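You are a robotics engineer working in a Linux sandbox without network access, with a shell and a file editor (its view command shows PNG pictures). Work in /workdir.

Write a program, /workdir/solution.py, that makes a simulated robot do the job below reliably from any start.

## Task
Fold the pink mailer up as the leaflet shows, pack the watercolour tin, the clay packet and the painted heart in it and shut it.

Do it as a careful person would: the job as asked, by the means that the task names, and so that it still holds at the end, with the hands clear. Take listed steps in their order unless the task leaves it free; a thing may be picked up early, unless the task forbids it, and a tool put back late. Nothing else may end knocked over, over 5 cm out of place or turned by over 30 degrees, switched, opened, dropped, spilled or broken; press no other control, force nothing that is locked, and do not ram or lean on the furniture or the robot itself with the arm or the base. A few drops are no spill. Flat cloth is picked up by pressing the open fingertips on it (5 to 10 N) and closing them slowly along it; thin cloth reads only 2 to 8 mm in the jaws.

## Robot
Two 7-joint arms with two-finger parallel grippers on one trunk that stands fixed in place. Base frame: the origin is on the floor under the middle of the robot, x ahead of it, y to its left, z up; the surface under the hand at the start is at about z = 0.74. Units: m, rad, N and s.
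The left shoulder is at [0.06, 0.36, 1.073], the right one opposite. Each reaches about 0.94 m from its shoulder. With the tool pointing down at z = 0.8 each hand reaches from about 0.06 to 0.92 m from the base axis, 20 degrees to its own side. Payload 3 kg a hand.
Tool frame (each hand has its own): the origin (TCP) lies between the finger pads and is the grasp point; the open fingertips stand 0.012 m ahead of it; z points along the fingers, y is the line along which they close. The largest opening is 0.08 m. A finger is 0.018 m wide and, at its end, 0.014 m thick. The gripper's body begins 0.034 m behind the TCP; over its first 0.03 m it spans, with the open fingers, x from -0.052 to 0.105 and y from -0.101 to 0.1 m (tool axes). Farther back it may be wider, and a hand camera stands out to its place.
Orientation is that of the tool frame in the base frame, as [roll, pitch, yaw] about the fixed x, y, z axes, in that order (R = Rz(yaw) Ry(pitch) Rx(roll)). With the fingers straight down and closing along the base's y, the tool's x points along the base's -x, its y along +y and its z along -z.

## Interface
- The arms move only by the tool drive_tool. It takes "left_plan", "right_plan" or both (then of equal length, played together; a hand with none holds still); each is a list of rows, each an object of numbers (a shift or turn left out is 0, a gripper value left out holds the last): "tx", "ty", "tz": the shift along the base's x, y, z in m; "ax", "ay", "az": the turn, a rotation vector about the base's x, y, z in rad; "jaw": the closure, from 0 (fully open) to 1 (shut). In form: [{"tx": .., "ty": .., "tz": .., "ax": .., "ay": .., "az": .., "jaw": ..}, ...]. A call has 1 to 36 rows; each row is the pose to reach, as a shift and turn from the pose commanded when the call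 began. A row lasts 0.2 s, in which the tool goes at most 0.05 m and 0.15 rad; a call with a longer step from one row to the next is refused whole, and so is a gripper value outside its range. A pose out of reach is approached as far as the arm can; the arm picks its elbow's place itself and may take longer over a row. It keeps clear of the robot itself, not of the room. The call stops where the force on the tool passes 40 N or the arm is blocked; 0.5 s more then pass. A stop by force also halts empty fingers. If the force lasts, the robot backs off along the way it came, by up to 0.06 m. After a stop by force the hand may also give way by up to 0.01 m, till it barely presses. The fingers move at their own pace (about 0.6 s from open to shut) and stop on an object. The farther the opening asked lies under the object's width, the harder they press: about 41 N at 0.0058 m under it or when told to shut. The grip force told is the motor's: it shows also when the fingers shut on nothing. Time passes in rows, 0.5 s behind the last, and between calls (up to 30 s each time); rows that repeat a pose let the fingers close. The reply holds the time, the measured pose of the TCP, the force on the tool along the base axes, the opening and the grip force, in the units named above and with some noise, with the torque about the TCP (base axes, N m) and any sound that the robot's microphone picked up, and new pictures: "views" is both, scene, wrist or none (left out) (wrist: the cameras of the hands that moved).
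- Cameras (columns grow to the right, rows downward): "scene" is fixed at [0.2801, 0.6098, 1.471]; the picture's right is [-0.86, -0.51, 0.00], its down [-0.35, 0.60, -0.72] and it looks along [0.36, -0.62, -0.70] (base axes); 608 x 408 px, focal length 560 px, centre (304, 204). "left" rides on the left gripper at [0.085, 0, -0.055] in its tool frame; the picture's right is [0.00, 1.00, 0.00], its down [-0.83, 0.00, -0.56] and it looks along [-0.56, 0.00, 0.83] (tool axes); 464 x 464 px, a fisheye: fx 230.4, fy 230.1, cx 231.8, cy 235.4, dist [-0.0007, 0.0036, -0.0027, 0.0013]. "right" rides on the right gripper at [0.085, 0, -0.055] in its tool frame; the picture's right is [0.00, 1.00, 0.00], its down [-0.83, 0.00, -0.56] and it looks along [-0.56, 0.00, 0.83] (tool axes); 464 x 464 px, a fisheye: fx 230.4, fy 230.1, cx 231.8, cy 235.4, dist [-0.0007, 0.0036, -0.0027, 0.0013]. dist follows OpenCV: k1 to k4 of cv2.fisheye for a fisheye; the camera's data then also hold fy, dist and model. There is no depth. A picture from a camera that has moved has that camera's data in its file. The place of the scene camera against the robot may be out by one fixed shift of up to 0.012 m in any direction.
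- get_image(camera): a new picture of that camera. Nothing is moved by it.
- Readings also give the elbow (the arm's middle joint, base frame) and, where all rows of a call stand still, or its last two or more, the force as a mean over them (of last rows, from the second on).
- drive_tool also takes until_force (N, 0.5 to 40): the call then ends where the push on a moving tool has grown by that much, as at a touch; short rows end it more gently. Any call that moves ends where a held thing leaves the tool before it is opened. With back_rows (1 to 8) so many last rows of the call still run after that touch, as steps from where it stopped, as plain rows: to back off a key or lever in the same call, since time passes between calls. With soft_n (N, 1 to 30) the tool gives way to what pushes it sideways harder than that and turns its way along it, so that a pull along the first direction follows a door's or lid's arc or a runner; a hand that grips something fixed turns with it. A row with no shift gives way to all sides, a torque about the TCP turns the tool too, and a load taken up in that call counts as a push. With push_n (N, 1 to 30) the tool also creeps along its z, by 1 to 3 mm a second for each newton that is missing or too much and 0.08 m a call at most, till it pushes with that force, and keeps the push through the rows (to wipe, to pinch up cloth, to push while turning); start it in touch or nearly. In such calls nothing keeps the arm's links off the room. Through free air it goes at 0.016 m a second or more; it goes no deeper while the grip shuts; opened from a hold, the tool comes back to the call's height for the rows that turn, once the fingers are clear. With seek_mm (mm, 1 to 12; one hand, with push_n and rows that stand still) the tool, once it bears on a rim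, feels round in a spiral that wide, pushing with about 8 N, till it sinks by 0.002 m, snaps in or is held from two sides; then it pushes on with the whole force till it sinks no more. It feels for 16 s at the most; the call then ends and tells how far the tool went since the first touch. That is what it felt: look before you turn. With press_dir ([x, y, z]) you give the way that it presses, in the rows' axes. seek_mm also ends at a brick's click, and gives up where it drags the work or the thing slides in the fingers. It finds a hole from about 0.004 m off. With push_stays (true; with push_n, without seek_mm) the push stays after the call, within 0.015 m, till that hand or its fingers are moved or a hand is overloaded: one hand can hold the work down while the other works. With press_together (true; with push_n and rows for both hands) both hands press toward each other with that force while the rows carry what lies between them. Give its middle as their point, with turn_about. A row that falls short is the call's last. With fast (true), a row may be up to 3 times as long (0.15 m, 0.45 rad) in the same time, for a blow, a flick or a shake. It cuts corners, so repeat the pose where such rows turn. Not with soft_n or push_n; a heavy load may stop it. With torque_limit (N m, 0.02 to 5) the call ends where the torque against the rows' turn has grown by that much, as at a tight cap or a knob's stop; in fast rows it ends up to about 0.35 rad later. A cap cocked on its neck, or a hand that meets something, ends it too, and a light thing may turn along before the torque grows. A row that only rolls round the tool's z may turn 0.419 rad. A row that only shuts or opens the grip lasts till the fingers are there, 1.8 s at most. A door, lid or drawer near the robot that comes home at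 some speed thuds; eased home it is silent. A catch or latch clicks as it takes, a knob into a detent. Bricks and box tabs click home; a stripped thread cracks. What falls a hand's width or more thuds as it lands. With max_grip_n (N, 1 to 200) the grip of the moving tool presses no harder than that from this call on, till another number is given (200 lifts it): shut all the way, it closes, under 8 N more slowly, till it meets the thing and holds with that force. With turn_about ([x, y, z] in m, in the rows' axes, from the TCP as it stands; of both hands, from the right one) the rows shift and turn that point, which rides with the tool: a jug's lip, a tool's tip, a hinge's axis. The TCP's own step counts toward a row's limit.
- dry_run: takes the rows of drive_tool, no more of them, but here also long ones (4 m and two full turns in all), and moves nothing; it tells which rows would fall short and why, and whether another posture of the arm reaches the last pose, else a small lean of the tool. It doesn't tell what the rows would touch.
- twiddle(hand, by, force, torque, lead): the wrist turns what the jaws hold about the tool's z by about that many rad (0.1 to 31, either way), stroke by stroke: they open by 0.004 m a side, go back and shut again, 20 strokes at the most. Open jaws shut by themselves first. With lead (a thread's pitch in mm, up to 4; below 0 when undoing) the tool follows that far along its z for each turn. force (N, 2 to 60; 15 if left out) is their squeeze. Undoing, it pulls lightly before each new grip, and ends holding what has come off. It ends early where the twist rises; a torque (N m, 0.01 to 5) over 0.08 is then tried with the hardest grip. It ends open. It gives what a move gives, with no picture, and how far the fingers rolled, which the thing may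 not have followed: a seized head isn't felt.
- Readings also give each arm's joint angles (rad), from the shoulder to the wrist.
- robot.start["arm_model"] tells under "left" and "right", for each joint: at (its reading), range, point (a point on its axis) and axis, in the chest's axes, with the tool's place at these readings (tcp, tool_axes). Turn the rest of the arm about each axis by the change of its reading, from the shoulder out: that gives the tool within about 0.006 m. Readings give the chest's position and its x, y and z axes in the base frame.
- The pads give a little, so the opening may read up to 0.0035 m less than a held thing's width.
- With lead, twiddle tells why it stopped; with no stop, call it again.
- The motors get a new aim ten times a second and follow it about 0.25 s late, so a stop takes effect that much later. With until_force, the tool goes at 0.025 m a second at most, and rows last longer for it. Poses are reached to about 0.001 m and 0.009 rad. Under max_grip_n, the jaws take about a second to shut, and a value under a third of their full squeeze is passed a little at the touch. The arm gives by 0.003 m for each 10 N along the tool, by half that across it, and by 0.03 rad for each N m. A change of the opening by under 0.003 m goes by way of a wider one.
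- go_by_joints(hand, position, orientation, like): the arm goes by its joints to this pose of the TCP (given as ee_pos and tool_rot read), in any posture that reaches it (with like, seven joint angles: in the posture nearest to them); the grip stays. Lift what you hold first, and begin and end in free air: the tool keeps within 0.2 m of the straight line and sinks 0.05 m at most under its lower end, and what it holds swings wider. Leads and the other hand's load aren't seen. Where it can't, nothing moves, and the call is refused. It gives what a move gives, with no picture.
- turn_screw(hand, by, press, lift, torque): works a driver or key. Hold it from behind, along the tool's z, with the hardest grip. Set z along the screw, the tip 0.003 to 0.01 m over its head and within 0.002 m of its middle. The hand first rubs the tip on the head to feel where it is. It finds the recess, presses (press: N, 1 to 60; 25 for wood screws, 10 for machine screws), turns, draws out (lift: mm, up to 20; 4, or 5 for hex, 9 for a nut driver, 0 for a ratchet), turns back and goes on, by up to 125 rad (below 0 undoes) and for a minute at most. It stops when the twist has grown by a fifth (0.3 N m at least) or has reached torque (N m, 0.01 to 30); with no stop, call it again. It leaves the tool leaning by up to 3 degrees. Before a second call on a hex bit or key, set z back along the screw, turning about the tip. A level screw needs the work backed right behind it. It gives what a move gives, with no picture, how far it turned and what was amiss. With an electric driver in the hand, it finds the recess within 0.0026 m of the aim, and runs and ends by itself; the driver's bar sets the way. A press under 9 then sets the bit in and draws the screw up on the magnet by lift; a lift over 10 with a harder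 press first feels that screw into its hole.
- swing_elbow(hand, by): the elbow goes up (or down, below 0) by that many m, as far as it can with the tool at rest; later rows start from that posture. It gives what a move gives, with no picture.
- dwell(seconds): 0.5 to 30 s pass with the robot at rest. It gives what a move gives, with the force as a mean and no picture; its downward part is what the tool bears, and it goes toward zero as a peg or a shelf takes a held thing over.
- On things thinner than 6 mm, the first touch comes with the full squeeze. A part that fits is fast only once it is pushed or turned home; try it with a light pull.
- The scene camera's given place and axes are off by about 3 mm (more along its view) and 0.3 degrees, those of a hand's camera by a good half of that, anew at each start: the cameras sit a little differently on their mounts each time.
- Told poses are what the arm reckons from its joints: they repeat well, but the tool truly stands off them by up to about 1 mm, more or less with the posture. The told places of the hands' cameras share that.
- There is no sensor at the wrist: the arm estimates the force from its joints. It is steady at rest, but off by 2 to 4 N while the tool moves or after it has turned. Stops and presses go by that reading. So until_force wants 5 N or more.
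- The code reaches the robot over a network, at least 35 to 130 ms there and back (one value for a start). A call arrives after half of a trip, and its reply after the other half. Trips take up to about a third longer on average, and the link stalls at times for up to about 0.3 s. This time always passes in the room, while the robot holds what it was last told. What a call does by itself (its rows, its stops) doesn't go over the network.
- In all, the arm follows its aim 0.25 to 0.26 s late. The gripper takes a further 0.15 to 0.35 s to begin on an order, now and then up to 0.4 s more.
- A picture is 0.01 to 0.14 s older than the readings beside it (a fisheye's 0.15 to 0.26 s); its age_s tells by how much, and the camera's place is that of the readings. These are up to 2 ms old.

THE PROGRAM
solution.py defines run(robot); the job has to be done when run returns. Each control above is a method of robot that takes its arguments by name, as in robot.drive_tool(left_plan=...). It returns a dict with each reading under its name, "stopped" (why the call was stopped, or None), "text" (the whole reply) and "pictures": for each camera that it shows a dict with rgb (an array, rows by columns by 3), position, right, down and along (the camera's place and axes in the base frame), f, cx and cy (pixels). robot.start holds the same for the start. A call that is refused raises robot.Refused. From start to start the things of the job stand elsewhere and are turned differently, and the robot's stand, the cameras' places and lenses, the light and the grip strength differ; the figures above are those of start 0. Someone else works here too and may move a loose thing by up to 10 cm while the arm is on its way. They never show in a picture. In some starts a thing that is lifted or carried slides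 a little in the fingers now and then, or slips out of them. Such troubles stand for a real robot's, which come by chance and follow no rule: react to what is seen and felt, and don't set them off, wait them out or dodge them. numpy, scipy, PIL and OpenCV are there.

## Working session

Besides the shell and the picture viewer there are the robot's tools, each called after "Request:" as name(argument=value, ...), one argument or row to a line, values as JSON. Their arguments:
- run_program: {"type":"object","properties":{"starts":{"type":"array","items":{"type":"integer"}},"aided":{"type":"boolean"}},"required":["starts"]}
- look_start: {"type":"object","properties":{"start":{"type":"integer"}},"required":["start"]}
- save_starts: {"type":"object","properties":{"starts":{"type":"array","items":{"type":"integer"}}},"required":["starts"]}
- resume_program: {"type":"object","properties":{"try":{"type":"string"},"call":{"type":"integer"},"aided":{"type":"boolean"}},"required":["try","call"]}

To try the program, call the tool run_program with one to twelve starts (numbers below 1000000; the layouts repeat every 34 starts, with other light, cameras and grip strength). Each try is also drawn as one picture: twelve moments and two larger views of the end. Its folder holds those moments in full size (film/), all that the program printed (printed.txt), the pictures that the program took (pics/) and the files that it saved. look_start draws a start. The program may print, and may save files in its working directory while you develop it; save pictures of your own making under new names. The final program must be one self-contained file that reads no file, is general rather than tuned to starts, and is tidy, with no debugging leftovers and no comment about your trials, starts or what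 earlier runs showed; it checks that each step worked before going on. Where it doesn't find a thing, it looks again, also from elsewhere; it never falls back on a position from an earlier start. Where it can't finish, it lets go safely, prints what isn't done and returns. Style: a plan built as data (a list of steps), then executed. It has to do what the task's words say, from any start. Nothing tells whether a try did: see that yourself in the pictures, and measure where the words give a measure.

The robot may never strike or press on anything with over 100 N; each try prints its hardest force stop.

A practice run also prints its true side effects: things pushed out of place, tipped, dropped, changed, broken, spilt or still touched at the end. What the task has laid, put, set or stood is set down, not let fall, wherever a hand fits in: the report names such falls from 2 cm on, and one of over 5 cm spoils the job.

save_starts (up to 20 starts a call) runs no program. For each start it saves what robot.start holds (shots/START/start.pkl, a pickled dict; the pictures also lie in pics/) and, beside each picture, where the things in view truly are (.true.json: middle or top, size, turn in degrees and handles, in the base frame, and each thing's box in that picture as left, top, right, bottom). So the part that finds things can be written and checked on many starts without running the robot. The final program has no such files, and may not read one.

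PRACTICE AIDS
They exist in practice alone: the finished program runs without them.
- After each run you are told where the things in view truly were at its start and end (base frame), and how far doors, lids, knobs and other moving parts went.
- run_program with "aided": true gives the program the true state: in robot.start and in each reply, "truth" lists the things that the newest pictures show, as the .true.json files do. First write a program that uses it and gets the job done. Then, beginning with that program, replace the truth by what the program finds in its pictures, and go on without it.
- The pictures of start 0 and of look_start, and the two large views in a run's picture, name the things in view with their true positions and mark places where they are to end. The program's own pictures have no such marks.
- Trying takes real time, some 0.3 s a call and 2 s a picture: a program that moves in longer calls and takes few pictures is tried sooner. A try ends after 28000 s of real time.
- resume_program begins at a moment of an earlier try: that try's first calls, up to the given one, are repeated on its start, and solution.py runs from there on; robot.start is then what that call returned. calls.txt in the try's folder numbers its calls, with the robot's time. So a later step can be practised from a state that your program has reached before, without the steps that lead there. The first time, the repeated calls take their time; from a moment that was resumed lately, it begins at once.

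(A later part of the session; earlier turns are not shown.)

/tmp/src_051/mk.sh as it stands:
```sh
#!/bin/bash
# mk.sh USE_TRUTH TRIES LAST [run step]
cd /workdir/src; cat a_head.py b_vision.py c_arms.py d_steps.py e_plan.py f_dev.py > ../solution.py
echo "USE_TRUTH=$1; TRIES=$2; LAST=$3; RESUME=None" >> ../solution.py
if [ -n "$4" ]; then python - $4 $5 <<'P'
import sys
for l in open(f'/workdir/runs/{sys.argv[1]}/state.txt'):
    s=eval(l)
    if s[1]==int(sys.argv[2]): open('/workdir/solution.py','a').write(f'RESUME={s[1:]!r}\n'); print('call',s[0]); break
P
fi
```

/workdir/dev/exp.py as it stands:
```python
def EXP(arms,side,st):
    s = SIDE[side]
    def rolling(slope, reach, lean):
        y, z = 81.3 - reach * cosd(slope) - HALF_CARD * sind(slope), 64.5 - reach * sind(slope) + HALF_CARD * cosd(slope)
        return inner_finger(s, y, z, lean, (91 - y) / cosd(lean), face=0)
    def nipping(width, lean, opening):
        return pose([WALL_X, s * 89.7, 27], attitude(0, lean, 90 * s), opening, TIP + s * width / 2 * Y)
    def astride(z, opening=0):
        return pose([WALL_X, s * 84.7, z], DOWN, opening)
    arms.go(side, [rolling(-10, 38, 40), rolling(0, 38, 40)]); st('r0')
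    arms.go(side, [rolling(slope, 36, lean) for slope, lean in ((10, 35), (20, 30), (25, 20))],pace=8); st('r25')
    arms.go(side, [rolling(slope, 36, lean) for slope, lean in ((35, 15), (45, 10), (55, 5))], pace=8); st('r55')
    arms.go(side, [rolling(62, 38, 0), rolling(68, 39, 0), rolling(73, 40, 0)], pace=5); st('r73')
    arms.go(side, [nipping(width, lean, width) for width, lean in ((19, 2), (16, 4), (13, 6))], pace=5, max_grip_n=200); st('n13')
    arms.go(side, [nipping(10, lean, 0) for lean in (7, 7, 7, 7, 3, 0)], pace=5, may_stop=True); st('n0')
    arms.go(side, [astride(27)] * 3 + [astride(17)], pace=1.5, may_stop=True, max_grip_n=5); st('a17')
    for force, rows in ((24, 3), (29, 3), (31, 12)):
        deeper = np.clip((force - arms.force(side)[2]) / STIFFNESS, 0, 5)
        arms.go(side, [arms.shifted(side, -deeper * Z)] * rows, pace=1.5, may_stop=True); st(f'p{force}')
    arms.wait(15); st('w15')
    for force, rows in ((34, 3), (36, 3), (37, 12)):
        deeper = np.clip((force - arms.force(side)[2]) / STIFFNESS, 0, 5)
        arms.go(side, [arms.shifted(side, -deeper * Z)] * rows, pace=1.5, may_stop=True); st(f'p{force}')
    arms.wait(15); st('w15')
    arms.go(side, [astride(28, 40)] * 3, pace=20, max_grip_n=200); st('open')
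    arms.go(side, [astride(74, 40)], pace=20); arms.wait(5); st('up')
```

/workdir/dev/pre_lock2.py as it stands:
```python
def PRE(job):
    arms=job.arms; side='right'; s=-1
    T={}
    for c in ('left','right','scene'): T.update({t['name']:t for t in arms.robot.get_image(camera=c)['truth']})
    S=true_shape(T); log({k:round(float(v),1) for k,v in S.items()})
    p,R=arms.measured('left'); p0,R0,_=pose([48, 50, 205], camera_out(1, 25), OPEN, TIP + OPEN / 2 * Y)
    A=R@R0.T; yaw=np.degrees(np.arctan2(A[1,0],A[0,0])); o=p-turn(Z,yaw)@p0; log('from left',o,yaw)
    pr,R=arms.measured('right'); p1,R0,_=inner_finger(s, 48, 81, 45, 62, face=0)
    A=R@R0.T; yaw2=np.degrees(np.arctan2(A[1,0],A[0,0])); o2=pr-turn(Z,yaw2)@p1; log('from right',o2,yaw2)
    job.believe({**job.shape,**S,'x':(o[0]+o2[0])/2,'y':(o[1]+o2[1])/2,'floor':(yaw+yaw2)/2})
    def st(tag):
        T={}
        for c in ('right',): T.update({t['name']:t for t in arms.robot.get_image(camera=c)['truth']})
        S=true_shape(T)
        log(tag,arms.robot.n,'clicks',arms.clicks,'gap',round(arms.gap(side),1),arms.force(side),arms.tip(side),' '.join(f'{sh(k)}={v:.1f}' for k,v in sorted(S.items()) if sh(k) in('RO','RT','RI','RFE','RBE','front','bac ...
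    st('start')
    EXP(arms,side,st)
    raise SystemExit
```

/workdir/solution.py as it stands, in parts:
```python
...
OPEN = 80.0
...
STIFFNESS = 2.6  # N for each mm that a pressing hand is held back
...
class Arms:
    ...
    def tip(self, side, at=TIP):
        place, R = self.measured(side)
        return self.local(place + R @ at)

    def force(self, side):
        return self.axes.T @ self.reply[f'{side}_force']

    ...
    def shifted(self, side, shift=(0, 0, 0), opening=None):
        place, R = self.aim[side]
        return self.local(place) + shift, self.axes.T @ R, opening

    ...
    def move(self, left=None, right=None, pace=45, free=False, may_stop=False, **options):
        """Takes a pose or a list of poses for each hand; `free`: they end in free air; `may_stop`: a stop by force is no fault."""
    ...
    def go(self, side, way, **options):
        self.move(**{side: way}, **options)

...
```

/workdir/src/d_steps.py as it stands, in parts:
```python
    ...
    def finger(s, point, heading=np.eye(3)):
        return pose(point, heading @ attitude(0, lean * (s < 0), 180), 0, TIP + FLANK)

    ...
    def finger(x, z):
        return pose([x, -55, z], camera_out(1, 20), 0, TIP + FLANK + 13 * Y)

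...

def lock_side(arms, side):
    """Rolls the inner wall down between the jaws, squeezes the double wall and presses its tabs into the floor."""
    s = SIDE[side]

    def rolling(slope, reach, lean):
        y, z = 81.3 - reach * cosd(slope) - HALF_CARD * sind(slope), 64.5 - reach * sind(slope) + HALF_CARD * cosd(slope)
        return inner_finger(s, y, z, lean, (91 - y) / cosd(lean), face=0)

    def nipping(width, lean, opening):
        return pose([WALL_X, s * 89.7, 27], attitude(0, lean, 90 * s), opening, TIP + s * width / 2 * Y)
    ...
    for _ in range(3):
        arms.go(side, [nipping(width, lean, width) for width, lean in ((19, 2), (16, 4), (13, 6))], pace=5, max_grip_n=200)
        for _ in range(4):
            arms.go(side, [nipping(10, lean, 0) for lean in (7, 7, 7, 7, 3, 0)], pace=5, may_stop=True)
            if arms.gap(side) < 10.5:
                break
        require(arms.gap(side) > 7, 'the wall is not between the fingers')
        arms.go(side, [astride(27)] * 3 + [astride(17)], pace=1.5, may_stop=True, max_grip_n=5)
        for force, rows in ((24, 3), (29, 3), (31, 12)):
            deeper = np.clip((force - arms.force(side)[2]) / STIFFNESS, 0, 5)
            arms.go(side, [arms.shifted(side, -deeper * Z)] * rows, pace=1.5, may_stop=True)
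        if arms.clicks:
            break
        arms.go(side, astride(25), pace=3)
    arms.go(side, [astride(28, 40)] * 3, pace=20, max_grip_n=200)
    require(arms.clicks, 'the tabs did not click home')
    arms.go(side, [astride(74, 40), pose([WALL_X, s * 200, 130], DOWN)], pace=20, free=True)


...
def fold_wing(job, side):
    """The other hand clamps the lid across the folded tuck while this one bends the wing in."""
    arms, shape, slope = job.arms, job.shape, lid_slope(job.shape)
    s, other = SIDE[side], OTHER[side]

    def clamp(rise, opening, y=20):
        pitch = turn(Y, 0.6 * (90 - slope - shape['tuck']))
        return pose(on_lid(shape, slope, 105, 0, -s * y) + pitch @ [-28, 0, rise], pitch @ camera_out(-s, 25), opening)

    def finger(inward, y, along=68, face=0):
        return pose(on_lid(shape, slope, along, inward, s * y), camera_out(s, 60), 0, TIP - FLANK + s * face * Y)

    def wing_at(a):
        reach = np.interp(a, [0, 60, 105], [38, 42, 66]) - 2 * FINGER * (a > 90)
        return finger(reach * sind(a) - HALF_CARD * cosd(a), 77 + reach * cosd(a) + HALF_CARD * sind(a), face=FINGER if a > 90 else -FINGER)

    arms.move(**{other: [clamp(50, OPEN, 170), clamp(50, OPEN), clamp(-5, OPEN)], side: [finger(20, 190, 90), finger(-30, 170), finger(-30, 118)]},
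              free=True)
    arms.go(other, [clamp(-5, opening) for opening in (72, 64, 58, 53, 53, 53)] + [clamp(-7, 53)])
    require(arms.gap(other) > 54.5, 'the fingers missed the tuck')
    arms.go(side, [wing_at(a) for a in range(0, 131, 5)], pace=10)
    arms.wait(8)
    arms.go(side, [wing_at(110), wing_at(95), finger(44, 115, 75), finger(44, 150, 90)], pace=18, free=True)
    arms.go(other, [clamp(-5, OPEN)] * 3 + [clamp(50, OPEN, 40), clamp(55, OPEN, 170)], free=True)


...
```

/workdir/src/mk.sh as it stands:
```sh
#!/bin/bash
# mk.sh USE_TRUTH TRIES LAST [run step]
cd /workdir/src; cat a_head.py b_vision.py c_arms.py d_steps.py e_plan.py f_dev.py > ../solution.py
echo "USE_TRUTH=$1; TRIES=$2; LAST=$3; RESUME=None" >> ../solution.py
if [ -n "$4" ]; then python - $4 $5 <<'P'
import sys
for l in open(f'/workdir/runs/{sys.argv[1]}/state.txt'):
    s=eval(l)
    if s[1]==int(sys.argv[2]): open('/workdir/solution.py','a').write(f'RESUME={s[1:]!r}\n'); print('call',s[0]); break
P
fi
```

```bash
cd /workdir && cp dev/final_v1.py solution.py; cat runs/$(ls runs | tail -1)/log.txt
```

```text
{'right outer': 90.0, 'right inner': 111.1, 'right front ear': 89.5, 'right top': 68.4, 'right back ear': 89.5, 'tuck': 1.5, 'front': 85.3, 'right wing': -1.4, 'back': 91.3, 'left wing': 0.1, 'lid': 2.3, 'left front ear': 75.1, 'floor': 0.0, 'x': 568.0, 'y': 186.7, 'tipped': 0.0}
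from left [564.9 187.5  -0.2] -0.5425298426567062
from right [568.1 180.7 -33. ] -0.2058438879476818
start 5 clicks 0 gap 9.7 [-6.3 -6.3 26.2] [ -6.  -81.9  22.6] back=91.3 front=85.3 RFE=89.5 RI=111.0 RO=90.0 RT=68.5 tipped=0.0 y=186.7
r0 7 clicks 0 gap 64.5 [0.5 0.2 7.3] [ -9.3 -67.6  35.7] back=90.2 front=84.5 RBE=88.5 RFE=87.3 RI=86.2 RO=76.2 RT=33.6 tipped=0.0 y=188.1
r25 9 clicks 0 gap 46.2 [0.7 0.5 2.3] [ -9.9 -69.7  29.7] back=90.1 front=85.0 RFE=88.7 RI=97.3 RO=85.3 RT=40.0 tipped=0.0 y=185.5
r55 11 clicks 0 gap 31.6 [-0.6  0.9  5.9] [ -9.1 -75.9  24.2] back=90.4 front=84.8 RFE=89.2 RI=97.9 RO=88.3 RT=58.4 tipped=0.0 y=186.0
r73 13 clicks 0 gap 22.7 [-2.7  0.8 12.7] [ -8.7 -78.1  20.2] back=90.4 front=84.7 RFE=89.3 RI=76.5 RO=89.0 RT=88.2 tipped=0.0 y=185.1
n13 15 clicks 0 gap 20.0 [-2.1  2.6 12.4] [ -8.7 -81.6  21.2] back=90.5 front=84.7 RFE=89.3 RI=81.1 RO=89.0 RT=85.1 tipped=5.0 y=183.5
n0 17 clicks 0 gap 18.6 [ 0.4  1.  14.2] [ -8.3 -82.6  21.1] back=90.6 front=84.6 RFE=89.3 RI=87.7 RO=89.0 RT=80.6 tipped=0.0 y=182.1
a17 19 clicks 0 gap 18.9 [-9.4 -4.6 35.3] [ -8.3 -82.8  21.2] back=90.9 front=84.6 RFE=89.3 RI=88.5 RO=89.1 RT=80.1 tipped=0.0 y=181.7
p24 21 clicks 0 gap 18.9 [-7.5 -3.9 32. ] [ -8.2 -82.7  21.2] back=90.9 front=84.6 RFE=89.3 RI=88.3 RO=89.1 RT=80.2 tipped=0.0 y=182.1
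p29 23 clicks 0 gap 18.9 [-5.6 -3.7 32.8] [ -8.  -82.7  20.9] back=91.0 front=84.6 RFE=89.3 RI=88.2 RO=89.1 RT=80.3 tipped=0.0 y=182.1
p31 25 clicks 0 gap 18.9 [-5.2 -1.9 31.1] [ -7.7 -82.6  20.9] back=91.0 front=84.6 RFE=89.3 RI=87.8 RO=89.1 RT=80.5 tipped=0.0 y=182.1
w15 27 clicks 0 gap 19.2 [-1.9  1.  28.5] [ -6.7 -82.   21.1] back=91.2 front=84.5 RFE=89.3 RI=86.9 RO=89.0 RT=81.2 tipped=0.0 y=182.4
p34 29 clicks 0 gap 19.2 [-5.3 -2.1 34. ] [ -6.7 -81.9  21. ] back=91.2 front=84.5 RFE=89.3 RI=86.7 RO=89.0 RT=81.3 tipped=0.0 y=182.4
p36 31 clicks 0 gap 19.2 [-3.4 -1.3 33.8] [ -6.6 -81.9  21. ] back=91.2 front=84.5 RFE=89.3 RI=86.6 RO=89.0 RT=81.3 tipped=0.0 y=182.4
   !! 32 EXP 1389 ['stopped in row 6 (right hand): the force on the tool passed its limit at 41 N (the readings are from after the stop); the commanded pose is now the measured one']
p37 33 clicks 0 gap 17.8 [-2.   0.3  5.6] [ -5.5 -81.4  21.7] back=91.2 front=84.5 RFE=89.4 RI=93.1 RO=89.2 RT=77.0 tipped=0.0 y=183.4
w15 35 clicks 0 gap 17.3 [-1.2  0.4  4.7] [ -5.3 -81.5  21.8] back=91.2 front=84.4 RFE=89.4 RI=93.4 RO=89.2 RT=76.8 tipped=0.0 y=183.4
open 37 clicks 0 gap 40.5 [ 0.1  1.3 -0.5] [ -8.1 -85.3  27. ] back=91.0 front=84.3 RFE=89.1 RI=91.2 RO=87.7 RT=60.4 tipped=0.0 y=177.4
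up 40 clicks 0 gap 40.5 [0.4 1.3 0.2] [ -8.7 -85.1  72.7] back=89.4 front=82.8 RFE=80.6 RI=70.7 RO=50.7 RT=45.9 tipped=0.0 y=186.4
```

```bash
cd /workdir && sed -i 's/((34, 3), (36, 3), (37, 12))/((33, 3), (34, 12))/' dev/exp.py && src/mk.sh 0 1 7; cat dev/pre_lock2.py dev/exp.py >> solution.py
```

```text
(no output)
```

Request:
resume_program(
  try="061_start155",
  call=143,
  aided=true,
)

```text
start 155: the program ran to its end; ended at 360 s after 38 calls; force stops 0; side effects: none; picture: runs/063_start155/film.png
truly, at the start (base frame, m): pink mailer middle [0.639, 0.205, 0.741], turned -91.0 degrees; watercolour tin middle [0.743, -0.189, 0.754], turned -85.0 degrees; pink mailer inside top [0.643, 0.205, 0.743], turned -91.0 degrees; clay packet middle [0.658, -0.19, 0.754], turned -94.0 degrees; painted heart middle [0.572, -0.192, 0.754], turned -79.0 degrees; pink mailer left outer wall middle [0.642, 0.325, 0.741], turned to -0.0 degrees (shut 90.0, open 0.0); pink mailer back wall middle [0.725, 0.203, 0.741], turned to -0.0 degrees (shut 90.0, open 0.0); pink mailer left back ear middle [0.726, 0.312, 0.741], turned to 0.0 degrees (shut 90.0, open 0.0); pink mailer front wall middle [0.554, 0.208, 0.741], turned to 0.0 degrees (shut 90.0, open 0.0); pink mailer left wall top middle [0.643, 0.36, 0.741], turned to 0.0 degrees (shut 90.0, open 0.0); pink mailer left front ear middle [0.558, 0.316, 0.741], turned to -0.0 degrees (shut 90.0, open 0.0); pink mailer left inner wall middle [0.644, 0.395, 0.741], turned to 0.0 degrees (shut 90.0, open 0.0); pink mailer right outer wall middle [0.636, 0.086, 0.741], turned to -0.0 degrees (shut 90.0, open 0.0); pink mailer left lid wing middle [0.811, 0.301, 0.741], turned to 0.0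 degrees (shut 90.0, open 0.0); pink mailer lid middle [0.808, 0.201, 0.741], turned to -0.0 degrees (shut 90.0, open 0.0); pink mailer right back ear middle [0.72, 0.095, 0.741], turned to 0.0 degrees (shut 90.0, open 0.0)
truly, at the end (base frame, m): pink mailer middle [0.567, 0.188, 0.741], turned -90.0 degrees; watercolour tin middle [0.743, -0.189, 0.754], turned -85.0 degrees; pink mailer inside top [0.571, 0.188, 0.743], turned -90.0 degrees; clay packet middle [0.658, -0.19, 0.754], turned -94.0 degrees; painted heart middle [0.572, -0.192, 0.754], turned -79.0 degrees; pink mailer right wall top middle [0.567, 0.103, 0.805], turned to 89.4 degrees (shut 90.0, open 0.0); pink mailer right inner wall middle [0.567, 0.107, 0.774], turned to 89.9 degrees (shut 90.0, open 0.0); pink mailer right outer wall middle [0.567, 0.1, 0.773], turned to 89.6 degrees (shut 90.0, open 0.0); pink mailer right front ear middle [0.534, 0.103, 0.774], turned to 89.4 degrees (shut 90.0, open 0.0); pink mailer right back ear middle [0.597, 0.103, 0.771], turned to 89.5 degrees (shut 90.0, open 0.0); pink mailer right lid wing middle [0.618, 0.088, 0.857], turned to -0.0 degrees (shut 90.0, open 0.0); pink mailer tuck flap middle [0.613, 0.188, 0.937], turned to 1.3 degrees (shut 90.0, open 0.0); pink mailer lid middle [0.617, 0.188, 0.857], turned to 1.5 degrees (shut 90.0, open 0.0); pink mailer front wall middle [0.51, 0.188, 0.773], turned to 85.0 degrees (shut 90.0, open 0.0); pink mailer left lid wing middle [0.617, 0.289, 0.857], turned to 0.1 degrees (shut 90.0, open 0.0); pink mailer back wall middle [0.62, 0.188, 0.773], turned to 91.1 degrees (shut 90.0, open 0.0)
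truly, parts that move: pink mailer left outer wall turns from 90 (shut) to 0 (open) degrees: -0 at the start, -0.1 to 5.3 on the way, 0.6 at the end; pink mailer back wall turns from 90 (shut) to 0 (open) degrees: -0 at the start, -0 to 91.1 on the way, 91.1 at the end; pink mailer left back ear turns from 90 (shut) to 0 (open) degrees: 0 at the start, -1.3 to 127.2 on the way, 74.8 at the end; pink mailer front wall turns from 90 (shut) to 0 (open) degrees: 0 at the start, 0 to 139.6 on the way, 85 at the end; pink mailer left wall top turns from 90 (shut) to 0 (open) degrees: 0 at the start, -0.5 to 0.7 on the way, 0.7 at the end; pink mailer left front ear turns from 90 (shut) to 0 (open) degrees: -0 at the start, -6.7 to 128.1 on the way, 75.1 at the end; pink mailer left inner wall turns from 90 (shut) to 0 (open) degrees: 0 at the start, 0 to 0.5 on the way, 0.5 at the end; pink mailer right outer wall turns from 90 (shut) to 0 (open) degrees: -0 at the start, -0.2 to 90.5 on the way, 89.6 at the end
```

```bash
cd /workdir && cat runs/$(ls runs | tail -1)/log.txt; for s in 147 152; do echo $s; sed -n 120,165p runs/061_start$s/calls.txt | tr '\n' ';' | sed 's/drive_tool/d/g'; done
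```

```text
{'right top': 21.3, 'right inner': 66.6, 'right outer': 81.2, 'right front ear': 87.9, 'right back ear': 89.0, 'tuck': 1.3, 'right wing': -0.0, 'front': 84.2, 'back': 91.0, 'lid': 1.8, 'left wing': 0.1, 'left front ear': 75.3, 'floor': 0.0, 'x': 566.7, 'y': 191.1, 'tipped': 0.0}
from left [565.8 188.5  -0.4] -0.5425298426567062
from right [566.  186.6   0. ] -0.37773122648693724
start 5 clicks 0 gap 62.1 [0.7 0.1 3.1] [ -7.7 -70.9  59.1] back=91.0 front=84.2 RBE=89.0 RFE=87.9 RI=66.6 RO=81.2 RT=21.3 tipped=0.0 y=191.1
r0 7 clicks 0 gap 62.4 [-0.   1.2  3.3] [ -7.2 -67.4  46. ] back=90.7 front=84.0 RBE=89.1 RFE=88.3 RI=81.7 RO=83.1 RT=23.5 tipped=0.0 y=191.4
r25 9 clicks 0 gap 45.9 [-2.   0.6  4. ] [ -7.4 -69.4  45.1] back=90.6 front=84.2 RBE=88.9 RFE=88.5 RI=106.1 RO=81.1 RT=17.4 tipped=0.0 y=193.4
r55 11 clicks 0 gap 29.4 [-0.8  0.8  2.7] [ -7.  -75.6  35.1] back=90.6 front=85.1 RBE=89.4 RFE=89.3 RI=125.9 RO=88.6 RT=20.9 tipped=0.0 y=187.4
r73 13 clicks 0 gap 23.2 [0.9 1.8 3.2] [ -7.5 -79.2  28.1] back=90.5 front=84.9 RBE=90.0 RFE=89.9 RI=133.5 RO=90.4 RT=25.0 tipped=0.0 y=186.4
n13 15 clicks 0 gap 14.6 [-1.   0.5  0.1] [ -7.5 -83.6  27.3] back=90.6 front=85.0 RBE=90.1 RFE=90.0 RI=127.2 RO=90.4 RT=42.6 tipped=1.0 y=186.1
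n0 17 clicks 0 gap 8.6 [-0.5  1.   0. ] [ -7.4 -84.7  26.5] back=90.7 front=85.1 RBE=89.9 RFE=89.9 RI=122.2 RO=90.5 RT=57.2 tipped=1.0 y=187.4
a17 19 clicks 0 gap 9.2 [-3.2 -1.9 13.9] [ -6.4 -84.5  23.5] back=90.7 front=85.1 RBE=90.0 RFE=90.0 RI=119.3 RO=90.4 RT=60.1 tipped=0.0 y=187.4
p24 21 clicks 0 gap 9.2 [-5.9 -4.9 20.7] [ -6.1 -84.2  23.2] back=90.8 front=85.1 RBE=89.9 RFE=89.9 RI=117.4 RO=90.3 RT=62.1 tipped=0.0 y=188.1
p29 23 clicks 0 gap 9.5 [-5.4 -4.9 22.9] [ -5.9 -84.   22.3] back=91.0 front=85.1 RBE=89.5 RFE=89.5 RI=104.4 RO=89.8 RT=75.8 tipped=0.0 y=188.4
   !! 24 EXP 1385 ['heard: click, click']
p31 25 clicks 2 gap 10.3 [-6.3 -4.2 25.5] [ -5.1 -83.3  20.9] back=91.0 front=85.0 RBE=89.8 RFE=89.8 RI=97.7 RO=90.2 RT=82.7 tipped=0.0 y=188.4
w15 27 clicks 2 gap 10.0 [-2.1 -3.  23.6] [ -4.6 -82.9  20.1] back=91.0 front=85.0 RBE=89.5 RFE=89.5 RI=91.0 RO=89.8 RT=89.4 tipped=0.0 y=189.4
p33 29 clicks 2 gap 10.0 [-4.  -4.2 29.8] [ -4.5 -82.7  20.1] back=91.1 front=85.0 RBE=89.5 RFE=89.5 RI=90.8 RO=90.0 RT=89.6 tipped=0.0 y=189.4
p34 31 clicks 2 gap 10.3 [-5.4 -4.2 34.3] [ -4.  -82.3  20.1] back=91.1 front=85.0 RBE=89.8 RFE=89.8 RI=90.1 RO=90.3 RT=90.3 tipped=0.0 y=189.4
w15 33 clicks 2 gap 9.7 [-3.5 -3.5 35.1] [ -3.7 -81.9  20.1] back=91.1 front=85.0 RBE=89.5 RFE=89.5 RI=89.8 RO=90.0 RT=90.6 tipped=0.0 y=190.4
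open 35 clicks 2 gap 39.7 [ 0.3  0.8 -0.2] [ -7.8 -84.7  27.1] back=91.1 front=85.0 RBE=89.5 RFE=89.4 RI=89.9 RO=89.6 RT=89.4 tipped=0.0 y=188.1
up 38 clicks 2 gap 39.7 [-0.7  0.4  0.1] [ -7.6 -84.6  73.5] back=91.1 front=85.0 RBE=89.5 RFE=89.4 RI=89.9 RO=89.6 RT=89.4 tipped=0.0 y=188.1
147
120 233.2 s d;121 241.7 s dwell;122 243.5 s d;123 244.5 s dwell;124 244.6 s get_image;125 248.2 s d;126 250.0 s d;127 253.0 s d;128 254.0 s dwell;129 254.1 s get_image;130 254.2 s get_image;131 257.4 s d;132 260.6 s d;133 262.6 s d;134 265.8 s d;135 267.0 s d;136 268.4 s d;137 271.1 s d;138 275.7 s d;139 278.9 s d;140 281.2 s d;141 282.7 s d;142 285.3 s d;143 287.8 s d;144 291.4 s d;145 294.3 s d;146 296.9 s d;147 298.9 s d;148 301.1 s d;149 303.7 s d;150 305.5 s d;151 307.5 s d;152 310.7 s d;153 312.1 s d;154 314.6 s d;155 317.8 s d;156 321.0 s d;157 322.9 s go_by_joints;158 323.9 s dwell;159 324.0 s get_image;160 324.1 s get_image;161 328.0 s d;162 331.2 s d;163 333.3 s d;164 336.5 s d;165 337.7 s d;152
120 233.1 s d;121 234.8 s d;122 237.3 s d;123 245.9 s dwell;124 247.7 s d;125 248.8 s dwell;126 248.8 s get_image;127 252.5 s d;128 254.3 s d;129 257.4 s d;130 258.5 s go_by_joints;131 259.6 s dwell;132 259.6 s get_image;133 259.8 s get_image;134 263.1 s d;135 266.2 s d;136 268.4 s d;137 271.7 s d;138 272.9 s d;139 274.3 s d;140 277.0 s d;141 281.6 s d;142 284.8 s d;143 287.4 s d;144 288.8 s d;145 291.0 s d;146 293.6 s d;147 297.1 s d;148 299.5 s d;149 300.8 s d;150 302.6 s d;151 304.4 s d;152 306.9 s d;153 308.5 s d;154 310.6 s d;155 314.1 s d;156 315.5 s d;157 318.1 s d;158 321.2 s d;159 324.4 s d;160 325.7 s go_by_joints;161 327.2 s go_by_joints;162 328.2 s dwell;163 328.3 s get_image;164 328.4 s get_image;165 332.2 s d;
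```

```bash
cd /workdir && python - <<'E'
p='src/d_steps.py'; t=open(p).read()
old='''        for force, rows in ((24, 3), (29, 3), (31, 12)):
            deeper = np.clip((force - arms.force(side)[2]) / STIFFNESS, 0, 5)
            arms.go(side, [arms.shifted(side, -deeper * Z)] * rows, pace=1.5, may_stop=True)
'''
assert old in t
t=t.replace(old,'        press_home(arms, side)\n')
t=t.replace('''def lock_side(arms, side):
''','''def press_home(arms, side):
    """Presses the palm on a wall's top until the wall bears the whole force and sinks no more."""
    def press(force, rows):
        deeper = np.clip((force - arms.force(side)[2]) / STIFFNESS, 0, 5)
        arms.go(side, [arms.shifted(side, -deeper * Z)] * rows, pace=1.5, may_stop=True)

    press(24, 3)
    press(29, 3)
    for _ in range(8):
        height = arms.tip(side)[2]
        press(32, 20)
        if arms.force(side)[2] > 29 and height - arms.tip(side)[2] < 0.15:
            return


def lock_side(arms, side):
''')
old='''    arms.move(**{other: [clamp(50, OPEN, 170), clamp(50, OPEN), clamp(-5, OPEN)], side: [finger(20, 190, 90), finger(-30, 170), finger(-30, 118)]},
              free=True)
'''
assert old in t
t=t.replace(old,'''    arms.move(**{other: [clamp(50, OPEN, 170), clamp(50, OPEN), clamp(-5, OPEN)],
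                 side: [finger(20, 190, 90), finger(-30, 170), finger(-30, 118)]}, free=True)
''')
open(p,'w').write(t)
E
cat > dev/exp.py <<'E'
def EXP(arms,side,st):
    lock_side(arms,side); st('end')
E
src/mk.sh 0 1 7; cat dev/pre_lock2.py dev/exp.py >> solution.py; grep -n "fold_side\|lock_side" runs/051_start107/q.txt | cut -c1-60 | head
```

```text
119:143 fold_side:895 t=294.0 [679.8 171.3 203.7] F[-1  1  1
120:144 fold_side:896 t=297.6 [576.5 171.4 215.5] F[0 0 0] g
121:145 lock_side:861 t=300.1 [576.6 171.3 215.5] F[-1  0  0
122:146 lock_side:863 t=301.3 [576.5 171.4 215.5] F[-1  0  1
123:147 lock_side:865 t=303.0 [576.6 171.4 215.5] F[-1  0  2
124:148 lock_side:867 t=304.8 [576.6 171.4 215.3] F[0 0 1] g
125:149 lock_side:870 t=307.4 [576.4 171.3 215.6] F[-1  1  0
126:150 lock_side:873 t=308.9 [576.7 171.4 215.5] F[0 1 0] g
127:151 lock_side:865 t=310.1 [576.6 171.4 215.4] F[0 1 1] g
128:152 lock_side:867 t=311.9 [576.6 171.2 215.4] F[0 1 0] g
```

Request:
resume_program(
  try="061_start155",
  call=143,
  aided=true,
)

```text
start 155: the program ran to its end; ended at 323 s after 17 calls; force stops 0; side effects: none; picture: runs/064_start155/film.png
truly, at the start (base frame, m): pink mailer middle [0.639, 0.205, 0.741], turned -91.0 degrees; watercolour tin middle [0.743, -0.189, 0.754], turned -85.0 degrees; pink mailer inside top [0.643, 0.205, 0.743], turned -91.0 degrees; clay packet middle [0.658, -0.19, 0.754], turned -94.0 degrees; painted heart middle [0.572, -0.192, 0.754], turned -79.0 degrees; pink mailer left outer wall middle [0.642, 0.325, 0.741], turned to -0.0 degrees (shut 90.0, open 0.0); pink mailer back wall middle [0.725, 0.203, 0.741], turned to -0.0 degrees (shut 90.0, open 0.0); pink mailer left back ear middle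 [0.726, 0.312, 0.741], turned to 0.0 degrees (shut 90.0, open 0.0); pink mailer front wall middle [0.554, 0.208, 0.741], turned to 0.0 degrees (shut 90.0, open 0.0); pink mailer left wall top middle [0.643, 0.36, 0.741], turned to 0.0 degrees (shut 90.0, open 0.0); pink mailer left front ear middle [0.558, 0.316, 0.741], turned to -0.0 degrees (shut 90.0, open 0.0); pink mailer left inner wall middle [0.644, 0.395, 0.741], turned to 0.0 degrees (shut 90.0, open 0.0); pink mailer right outer wall middle [0.636, 0.086, 0.741], turned to -0.0 degrees (shut 90.0, open 0.0); pink mailer left lid wing middle [0.811, 0.301, 0.741], turned to 0.0 degrees (shut 90.0, open 0.0); pink mailer lid middle [0.808, 0.201, 0.741], turned to -0.0 degrees (shut 90.0, open 0.0); pink mailer right back ear middle [0.72, 0.095, 0.741], turned to 0.0 degrees (shut 90.0, open 0.0)
truly, at the end (base frame, m): pink mailer middle [0.567, 0.189, 0.741], turned -90.0 degrees; watercolour tin middle [0.743, -0.189, 0.754], turned -85.0 degrees; pink mailer inside top [0.571, 0.189, 0.743], turned -90.0 degrees; clay packet middle [0.658, -0.19, 0.754], turned -94.0 degrees; painted heart middle [0.572, -0.192, 0.754], turned -79.0 degrees; pink mailer tuck flap middle [0.613, 0.189, 0.937], turned to 1.3 degrees (shut 90.0, open 0.0); pink mailer left lid wing middle [0.617, 0.289, 0.857], turned to 0.1 degrees (shut 90.0, open 0.0); pink mailer lid middle [0.618, 0.189, 0.857], turned to 1.5 degrees (shut 90.0, open 0.0); pink mailer right lid wing middle [0.619, 0.089, 0.857], turned to -0.8 degrees (shut 90.0, open 0.0); pink mailer right wall top middle [0.568, 0.103, 0.805], turned to 88.9 degrees (shut 90.0, open 0.0); pink mailer right outer wall middle [0.568, 0.1, 0.773], turned to 89.6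 degrees (shut 90.0, open 0.0); pink mailer right front ear middle [0.535, 0.103, 0.774], turned to 89.4 degrees (shut 90.0, open 0.0); pink mailer right inner wall middle [0.568, 0.107, 0.774], turned to 90.5 degrees (shut 90.0, open 0.0); pink mailer right back ear middle [0.598, 0.104, 0.771], turned to 89.5 degrees (shut 90.0, open 0.0); pink mailer left back ear middle [0.597, 0.28, 0.771], turned to 74.5 degrees (shut 90.0, open 0.0); pink mailer left front ear middle [0.533, 0.279, 0.773], turned to 75.1 degrees (shut 90.0, open 0.0)
truly, parts that move: pink mailer left outer wall turns from 90 (shut) to 0 (open) degrees: -0 at the start, -0 to -0 on the way, -0 at the end; pink mailer back wall turns from 90 (shut) to 0 (open) degrees: -0 at the start, -0 to 91.2 on the way, 91.2 at the end; pink mailer left back ear turns from 90 (shut) to 0 (open) degrees: 0 at the start, 0 to 74.5 on the way, 74.5 at the end; pink mailer front wall turns from 90 (shut) to 0 (open) degrees: 0 at the start, 0 to 85.1 on the way, 85.1 at the end; pink mailer left wall top turns from 90 (shut) to 0 (open) degrees: 0 at the start, 0 to 0 on the way, 0 at the end; pink mailer left front ear turns from 90 (shut) to 0 (open) degrees: -0 at the start, -0 to 75.3 on the way, 75.1 at the end; pink mailer left inner wall turns from 90 (shut) to 0 (open) degrees: 0 at the start, 0 to 0 on the way, 0 at the end; pink mailer right outer wall turns from 90 (shut) to 0 (open) degrees: -0 at the start, -0 to 90.5 on the way, 89.6 at the end
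```

Request:
resume_program(
  try="061_start152",
  call=147,
  aided=true,
)

```text
start 152: the program ran to its end; ended at 325 s after 17 calls; force stops 0; side effects: none; picture: runs/065_start152/film.png
truly, at the start (base frame, m): pink mailer middle [0.563, 0.225, 0.741], turned -90.0 degrees; watercolour tin middle [0.64, -0.101, 0.754], turned -85.0 degrees; pink mailer inside top [0.567, 0.225, 0.743], turned -90.0 degrees; clay packet middle [0.555, -0.103, 0.754], turned -94.0 degrees; painted heart middle [0.469, -0.104, 0.754], turned -79.0 degrees; gift board middle [0.555, -0.103, 0.743], turned -89.0 degrees; pink mailer right inner wall middle [0.563, 0.036, 0.741], turned to 0.0 degrees (shut 90.0, open 0.0); pink mailer right wall top middle [0.563, 0.07, 0.741], turned to 0.0 degrees (shut 90.0, open 0.0); pink mailer front wall middle [0.478, 0.225, 0.741], turned to 0.0 degrees (shut 90.0, open 0.0); pink mailer left front ear middle [0.479, 0.334, 0.741], turned to -0.0 degrees (shut 90.0, open 0.0); pink mailer right outer wall middle [0.563, 0.105, 0.741], turned to -0.0 degrees (shut 90.0, open 0.0); pink mailer left outer wall middle [0.563, 0.345, 0.741], turned to -0.0 degrees (shut 90.0, open 0.0); pink mailer right front ear middle [0.479, 0.116, 0.741], turned to -0.0 degrees (shut 90.0, open 0.0); pink mailer left wall top middle [0.563, 0.38, 0.741], turned to 0.0 degrees (shut 90.0, open 0.0); pink mailer back wall middle [0.649, 0.225, 0.741], turned to -0.0 degrees (shut 90.0, open 0.0); flower centre middle [0.497, -0.435, 0.747], turned 0.0 degrees
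truly, at the end (base frame, m): pink mailer middle [0.5, 0.27, 0.741], turned -89.0 degrees; watercolour tin middle [0.64, -0.101, 0.754], turned -85.0 degrees; pink mailer inside top [0.504, 0.27, 0.743], turned -89.0 degrees; clay packet middle [0.555, -0.103, 0.754], turned -94.0 degrees; painted heart middle [0.469, -0.104, 0.754], turned -79.0 degrees; pink mailer tuck flap middle [0.546, 0.271, 0.937], turned to 1.3 degrees (shut 90.0, open 0.0); pink mailer left lid wing middle [0.549, 0.371, 0.857], turned to 0.1 degrees (shut 90.0, open 0.0); pink mailer right lid wing middle [0.552, 0.171, 0.857], turned to 0.0 degrees (shut 90.0, open 0.0); pink mailer lid middle [0.551, 0.271, 0.857], turned to 1.5 degrees (shut 90.0, open 0.0); pink mailer right wall top middle [0.501, 0.185, 0.805], turned to 88.6 degrees (shut 90.0, open 0.0); pink mailer right outer wall middle [0.501, 0.182, 0.773], turned to 89.6 degrees (shut 90.0, open 0.0); pink mailer right front ear middle [0.469, 0.185, 0.773], turned to 89.4 degrees (shut 90.0, open 0.0); pink mailer right inner wall middle [0.501, 0.189, 0.774], turned to 90.7 degrees (shut 90.0, open 0.0); pink mailer right back ear middle [0.531, 0.185, 0.771], turned to 89.5 degrees (shut 90.0, open 0.0); pink mailer left back ear middle [0.529, 0.362, 0.771], turned to 74.7 degrees (shut 90.0, open 0.0); pink mailer left front ear middle [0.465, 0.361, 0.773], turned to 73.9 degrees (shut 90.0, open 0.0)
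truly, parts that move: pink mailer right inner wall turns from 90 (shut) to 0 (open) degrees: 0 at the start, 0 to 134.2 on the way, 90.7 at the end; pink mailer right wall top turns from 90 (shut) to 0 (open) degrees: 0 at the start, -0.6 to 89.5 on the way, 88.6 at the end; pink mailer front wall turns from 90 (shut) to 0 (open) degrees: 0 at the start, 0 to 140.4 on the way, 85.4 at the end; pink mailer left front ear turns from 90 (shut) to 0 (open) degrees: -0 at the start, -8.1 to 126.4 on the way, 73.9 at the end; pink mailer right outer wall turns from 90 (shut) to 0 (open) degrees: -0 at the start, -0.1 to 90.5 on the way, 89.6 at the end; pink mailer left outer wall turns from 90 (shut) to 0 (open) degrees: -0 at the start, -0 to 5.5 on the way, 0.6 at the end; pink mailer right front ear turns from 90 (shut) to 0 (open) degrees: -0 at the start, -8.1 to 129.8 on the way, 89.4 at the end; pink mailer left wall top turns from 90 (shut) to 0 (open) degrees: 0 at the start, -0.6 to 0.7 on the way, 0.7 at the end
```

```bash
cd /workdir && for r in $(ls runs | tail -2); do echo $r; cat runs/$r/log.txt | cut -c1-200; sed 's/ Q .*//; s/t=\([0-9.]*\) .* | /t=\1 /' runs/$r/q.txt; done
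```

```text
064_start155
{'right top': 21.3, 'right inner': 66.6, 'right outer': 81.2, 'right front ear': 87.9, 'right back ear': 89.0, 'tuck': 1.3, 'right wing': -0.0, 'front': 84.2, 'back': 91.0, 'lid': 1.8, 'left wing': 0.
from left [565.8 188.5  -0.4] -0.5425298426567062
from right [566.  186.6   0. ] -0.37773122648693724
start 5 clicks 0 gap 62.1 [0.7 0.1 3.1] [ -7.7 -70.9  59.1] back=91.0 front=84.2 RBE=89.0 RFE=87.9 RI=66.6 RO=81.2 RT=21.3 tipped=0.0 y=191.1
   !! 12 press 865 ['heard: click, click']
end 17 clicks 2 gap 40.5 [-0.9  1.8  0.4] [  -7.9 -199.6  129.4] RBE=89.5 RFE=89.4 RI=90.5 RO=89.6 RT=88.9 tipped=0.0 y=188.2
1 __init__:442 t=295.1 [557.5 108.2  67.6] F[1 0 3] g62.1
6 lock_side:891 t=298.1 [557.2 111.   46.8] F[-1  1  2] g31.6
7 lock_side:893 t=299.5 [557.6 109.   40.3] F[0 2 4] g21.6
8 lock_side:895 t=300.7 [558.1 102.7  38.9] F[-1  1  0] g14.6
9 lock_side:897 t=302.5 [557.6 102.6  38.1] F[-1  1 -1] g8.6
10 lock_side:901 t=305.1 [558.7 103.2  35.2] F[-4 -2 13] g9.2
11 press:865 t=306.7 [559.1 103.4  34.9] F[-4 -4 20] g9.2
12 press:865 t=308.8 [559.7 104.1  33.3] F[-4 -5 21] g10.0
13 press:865 t=313.8 [559.9 104.3  32.4] F[-4 -5 28] g10.3
14 press:865 t=318.6 [560.3 104.7  32.3] F[-5 -5 31] g10.5
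15 lock_side:906 t=320.0 [557.6 103.1  39. ] F[0 0 0] g40.5
16 lock_side:908 t=322.6 [556.4 -12.  141.4] F[-1  2  0] g40.5
065_start152
{'right top': 20.2, 'right inner': 67.0, 'right outer': 81.7, 'right front ear': 88.1, 'right back ear': 89.0, 'tuck': 1.3, 'right wing': 0.0, 'front': 84.7, 'back': 90.8, 'lid': 1.7, 'left wing': 0.1
from left [499.9 270.1   0.1] 0.9584110010127214
from right [499.3 270.    0.2] 0.6642101240523407
start 5 clicks 0 gap 62.6 [ 0.1 -0.  -0.3] [ -8.5 -69.9  59.3] back=90.8 front=84.7 RBE=89.0 RFE=88.1 RI=67.0 RO=81.7 RT=20.2 tipped=0.0 y=274.4
   !! 6 lock_side 891 ['stopped in row 9 (right hand): the held thing left the tool; the commanded pose is now the measured one']
   !! 12 press 865 ['heard: click, click']
end 17 clicks 2 gap 39.9 [-1.3  1.4  0.9] [  -8.2 -199.8  130.2] RBE=89.5 RFE=89.4 RI=90.7 RO=89.6 RT=88.6 tipped=0.0 y=270.2
1 __init__:442 t=298.2 [492.2 191.5  67.8] F[0 0 0] g62.6
6 lock_side:891 t=301.3 [491.4 193.8  46.6] F[-1  1  0] g29.4
7 lock_side:893 t=302.5 [493.4 191.3  41.6] F[1 1 3] g22.9
8 lock_side:895 t=303.6 [493.3 185.2  40.9] F[ 0 -1  1] g16.0
9 lock_side:897 t=305.4 [493.6 185.7  39.8] F[1 0 2] g8.8
10 lock_side:901 t=308.0 [493.8 185.6  35.7] F[-3 -4 13] g9.5
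11 press:865 t=309.5 [494.1 185.7  35.4] F[-4 -7 21] g9.5
12 press:865 t=311.6 [494.5 186.6  33.2] F[-2 -6 20] g10.7
13 press:865 t=316.6 [494.9 187.2  32.6] F[-3 -7 28] g10.9
14 press:865 t=321.4 [495.2 187.4  32.5] F[-4 -6 31] g10.7
15 lock_side:906 t=322.7 [493.6 185.   39.8] F[1 0 0] g39.9
16 lock_side:908 t=325.3 [494.2  70.1 142.2] F[-1  1  1] g39.9
```

```bash
cd /workdir && cat src/{a_head,b_vision,c_arms,d_steps,e_plan}.py > solution.py && cp solution.py dev/final_v2.py && python -m py_compile solution.py && diff dev/final_v1.py solution.py; awk 'length>140' solution.py | wc -l; grep -n "open(\|truth\|pickle" solution.py
```

```text
860a861,875
> def press_home(arms, side):
>     """Presses the palm on a wall's top until the wall bears the whole force and sinks no more."""
>     def press(force, rows):
>         deeper = np.clip((force - arms.force(side)[2]) / STIFFNESS, 0, 5)
>         arms.go(side, [arms.shifted(side, -deeper * Z)] * rows, pace=1.5, may_stop=True)
> 
>     press(24, 3)
>     press(29, 3)
>     for _ in range(8):
>         height = arms.tip(side)[2]
>         press(32, 20)
>         if arms.force(side)[2] > 29 and height - arms.tip(side)[2] < 0.15:
>             return
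> 
> 
887,889c902
<         for force, rows in ((24, 3), (29, 3), (31, 12)):
<             deeper = np.clip((force - arms.force(side)[2]) / STIFFNESS, 0, 5)
<             arms.go(side, [arms.shifted(side, -deeper * Z)] * rows, pace=1.5, may_stop=True)
---
>         press_home(arms, side)
1146,1147c1159,1160
<     arms.move(**{other: [clamp(50, OPEN, 170), clamp(50, OPEN), clamp(-5, OPEN)], side: [finger(20, 190, 90), finger(-30, 170), finger(-30, 118)]},
<               free=True)
---
>     arms.move(**{other: [clamp(50, OPEN, 170), clamp(50, OPEN), clamp(-5, OPEN)],
>                  side: [finger(20, 190, 90), finger(-30, 170), finger(-30, 118)]}, free=True)
0
1024:def move_into_open(job, name):
1089:        move_into_open(job, name)
```

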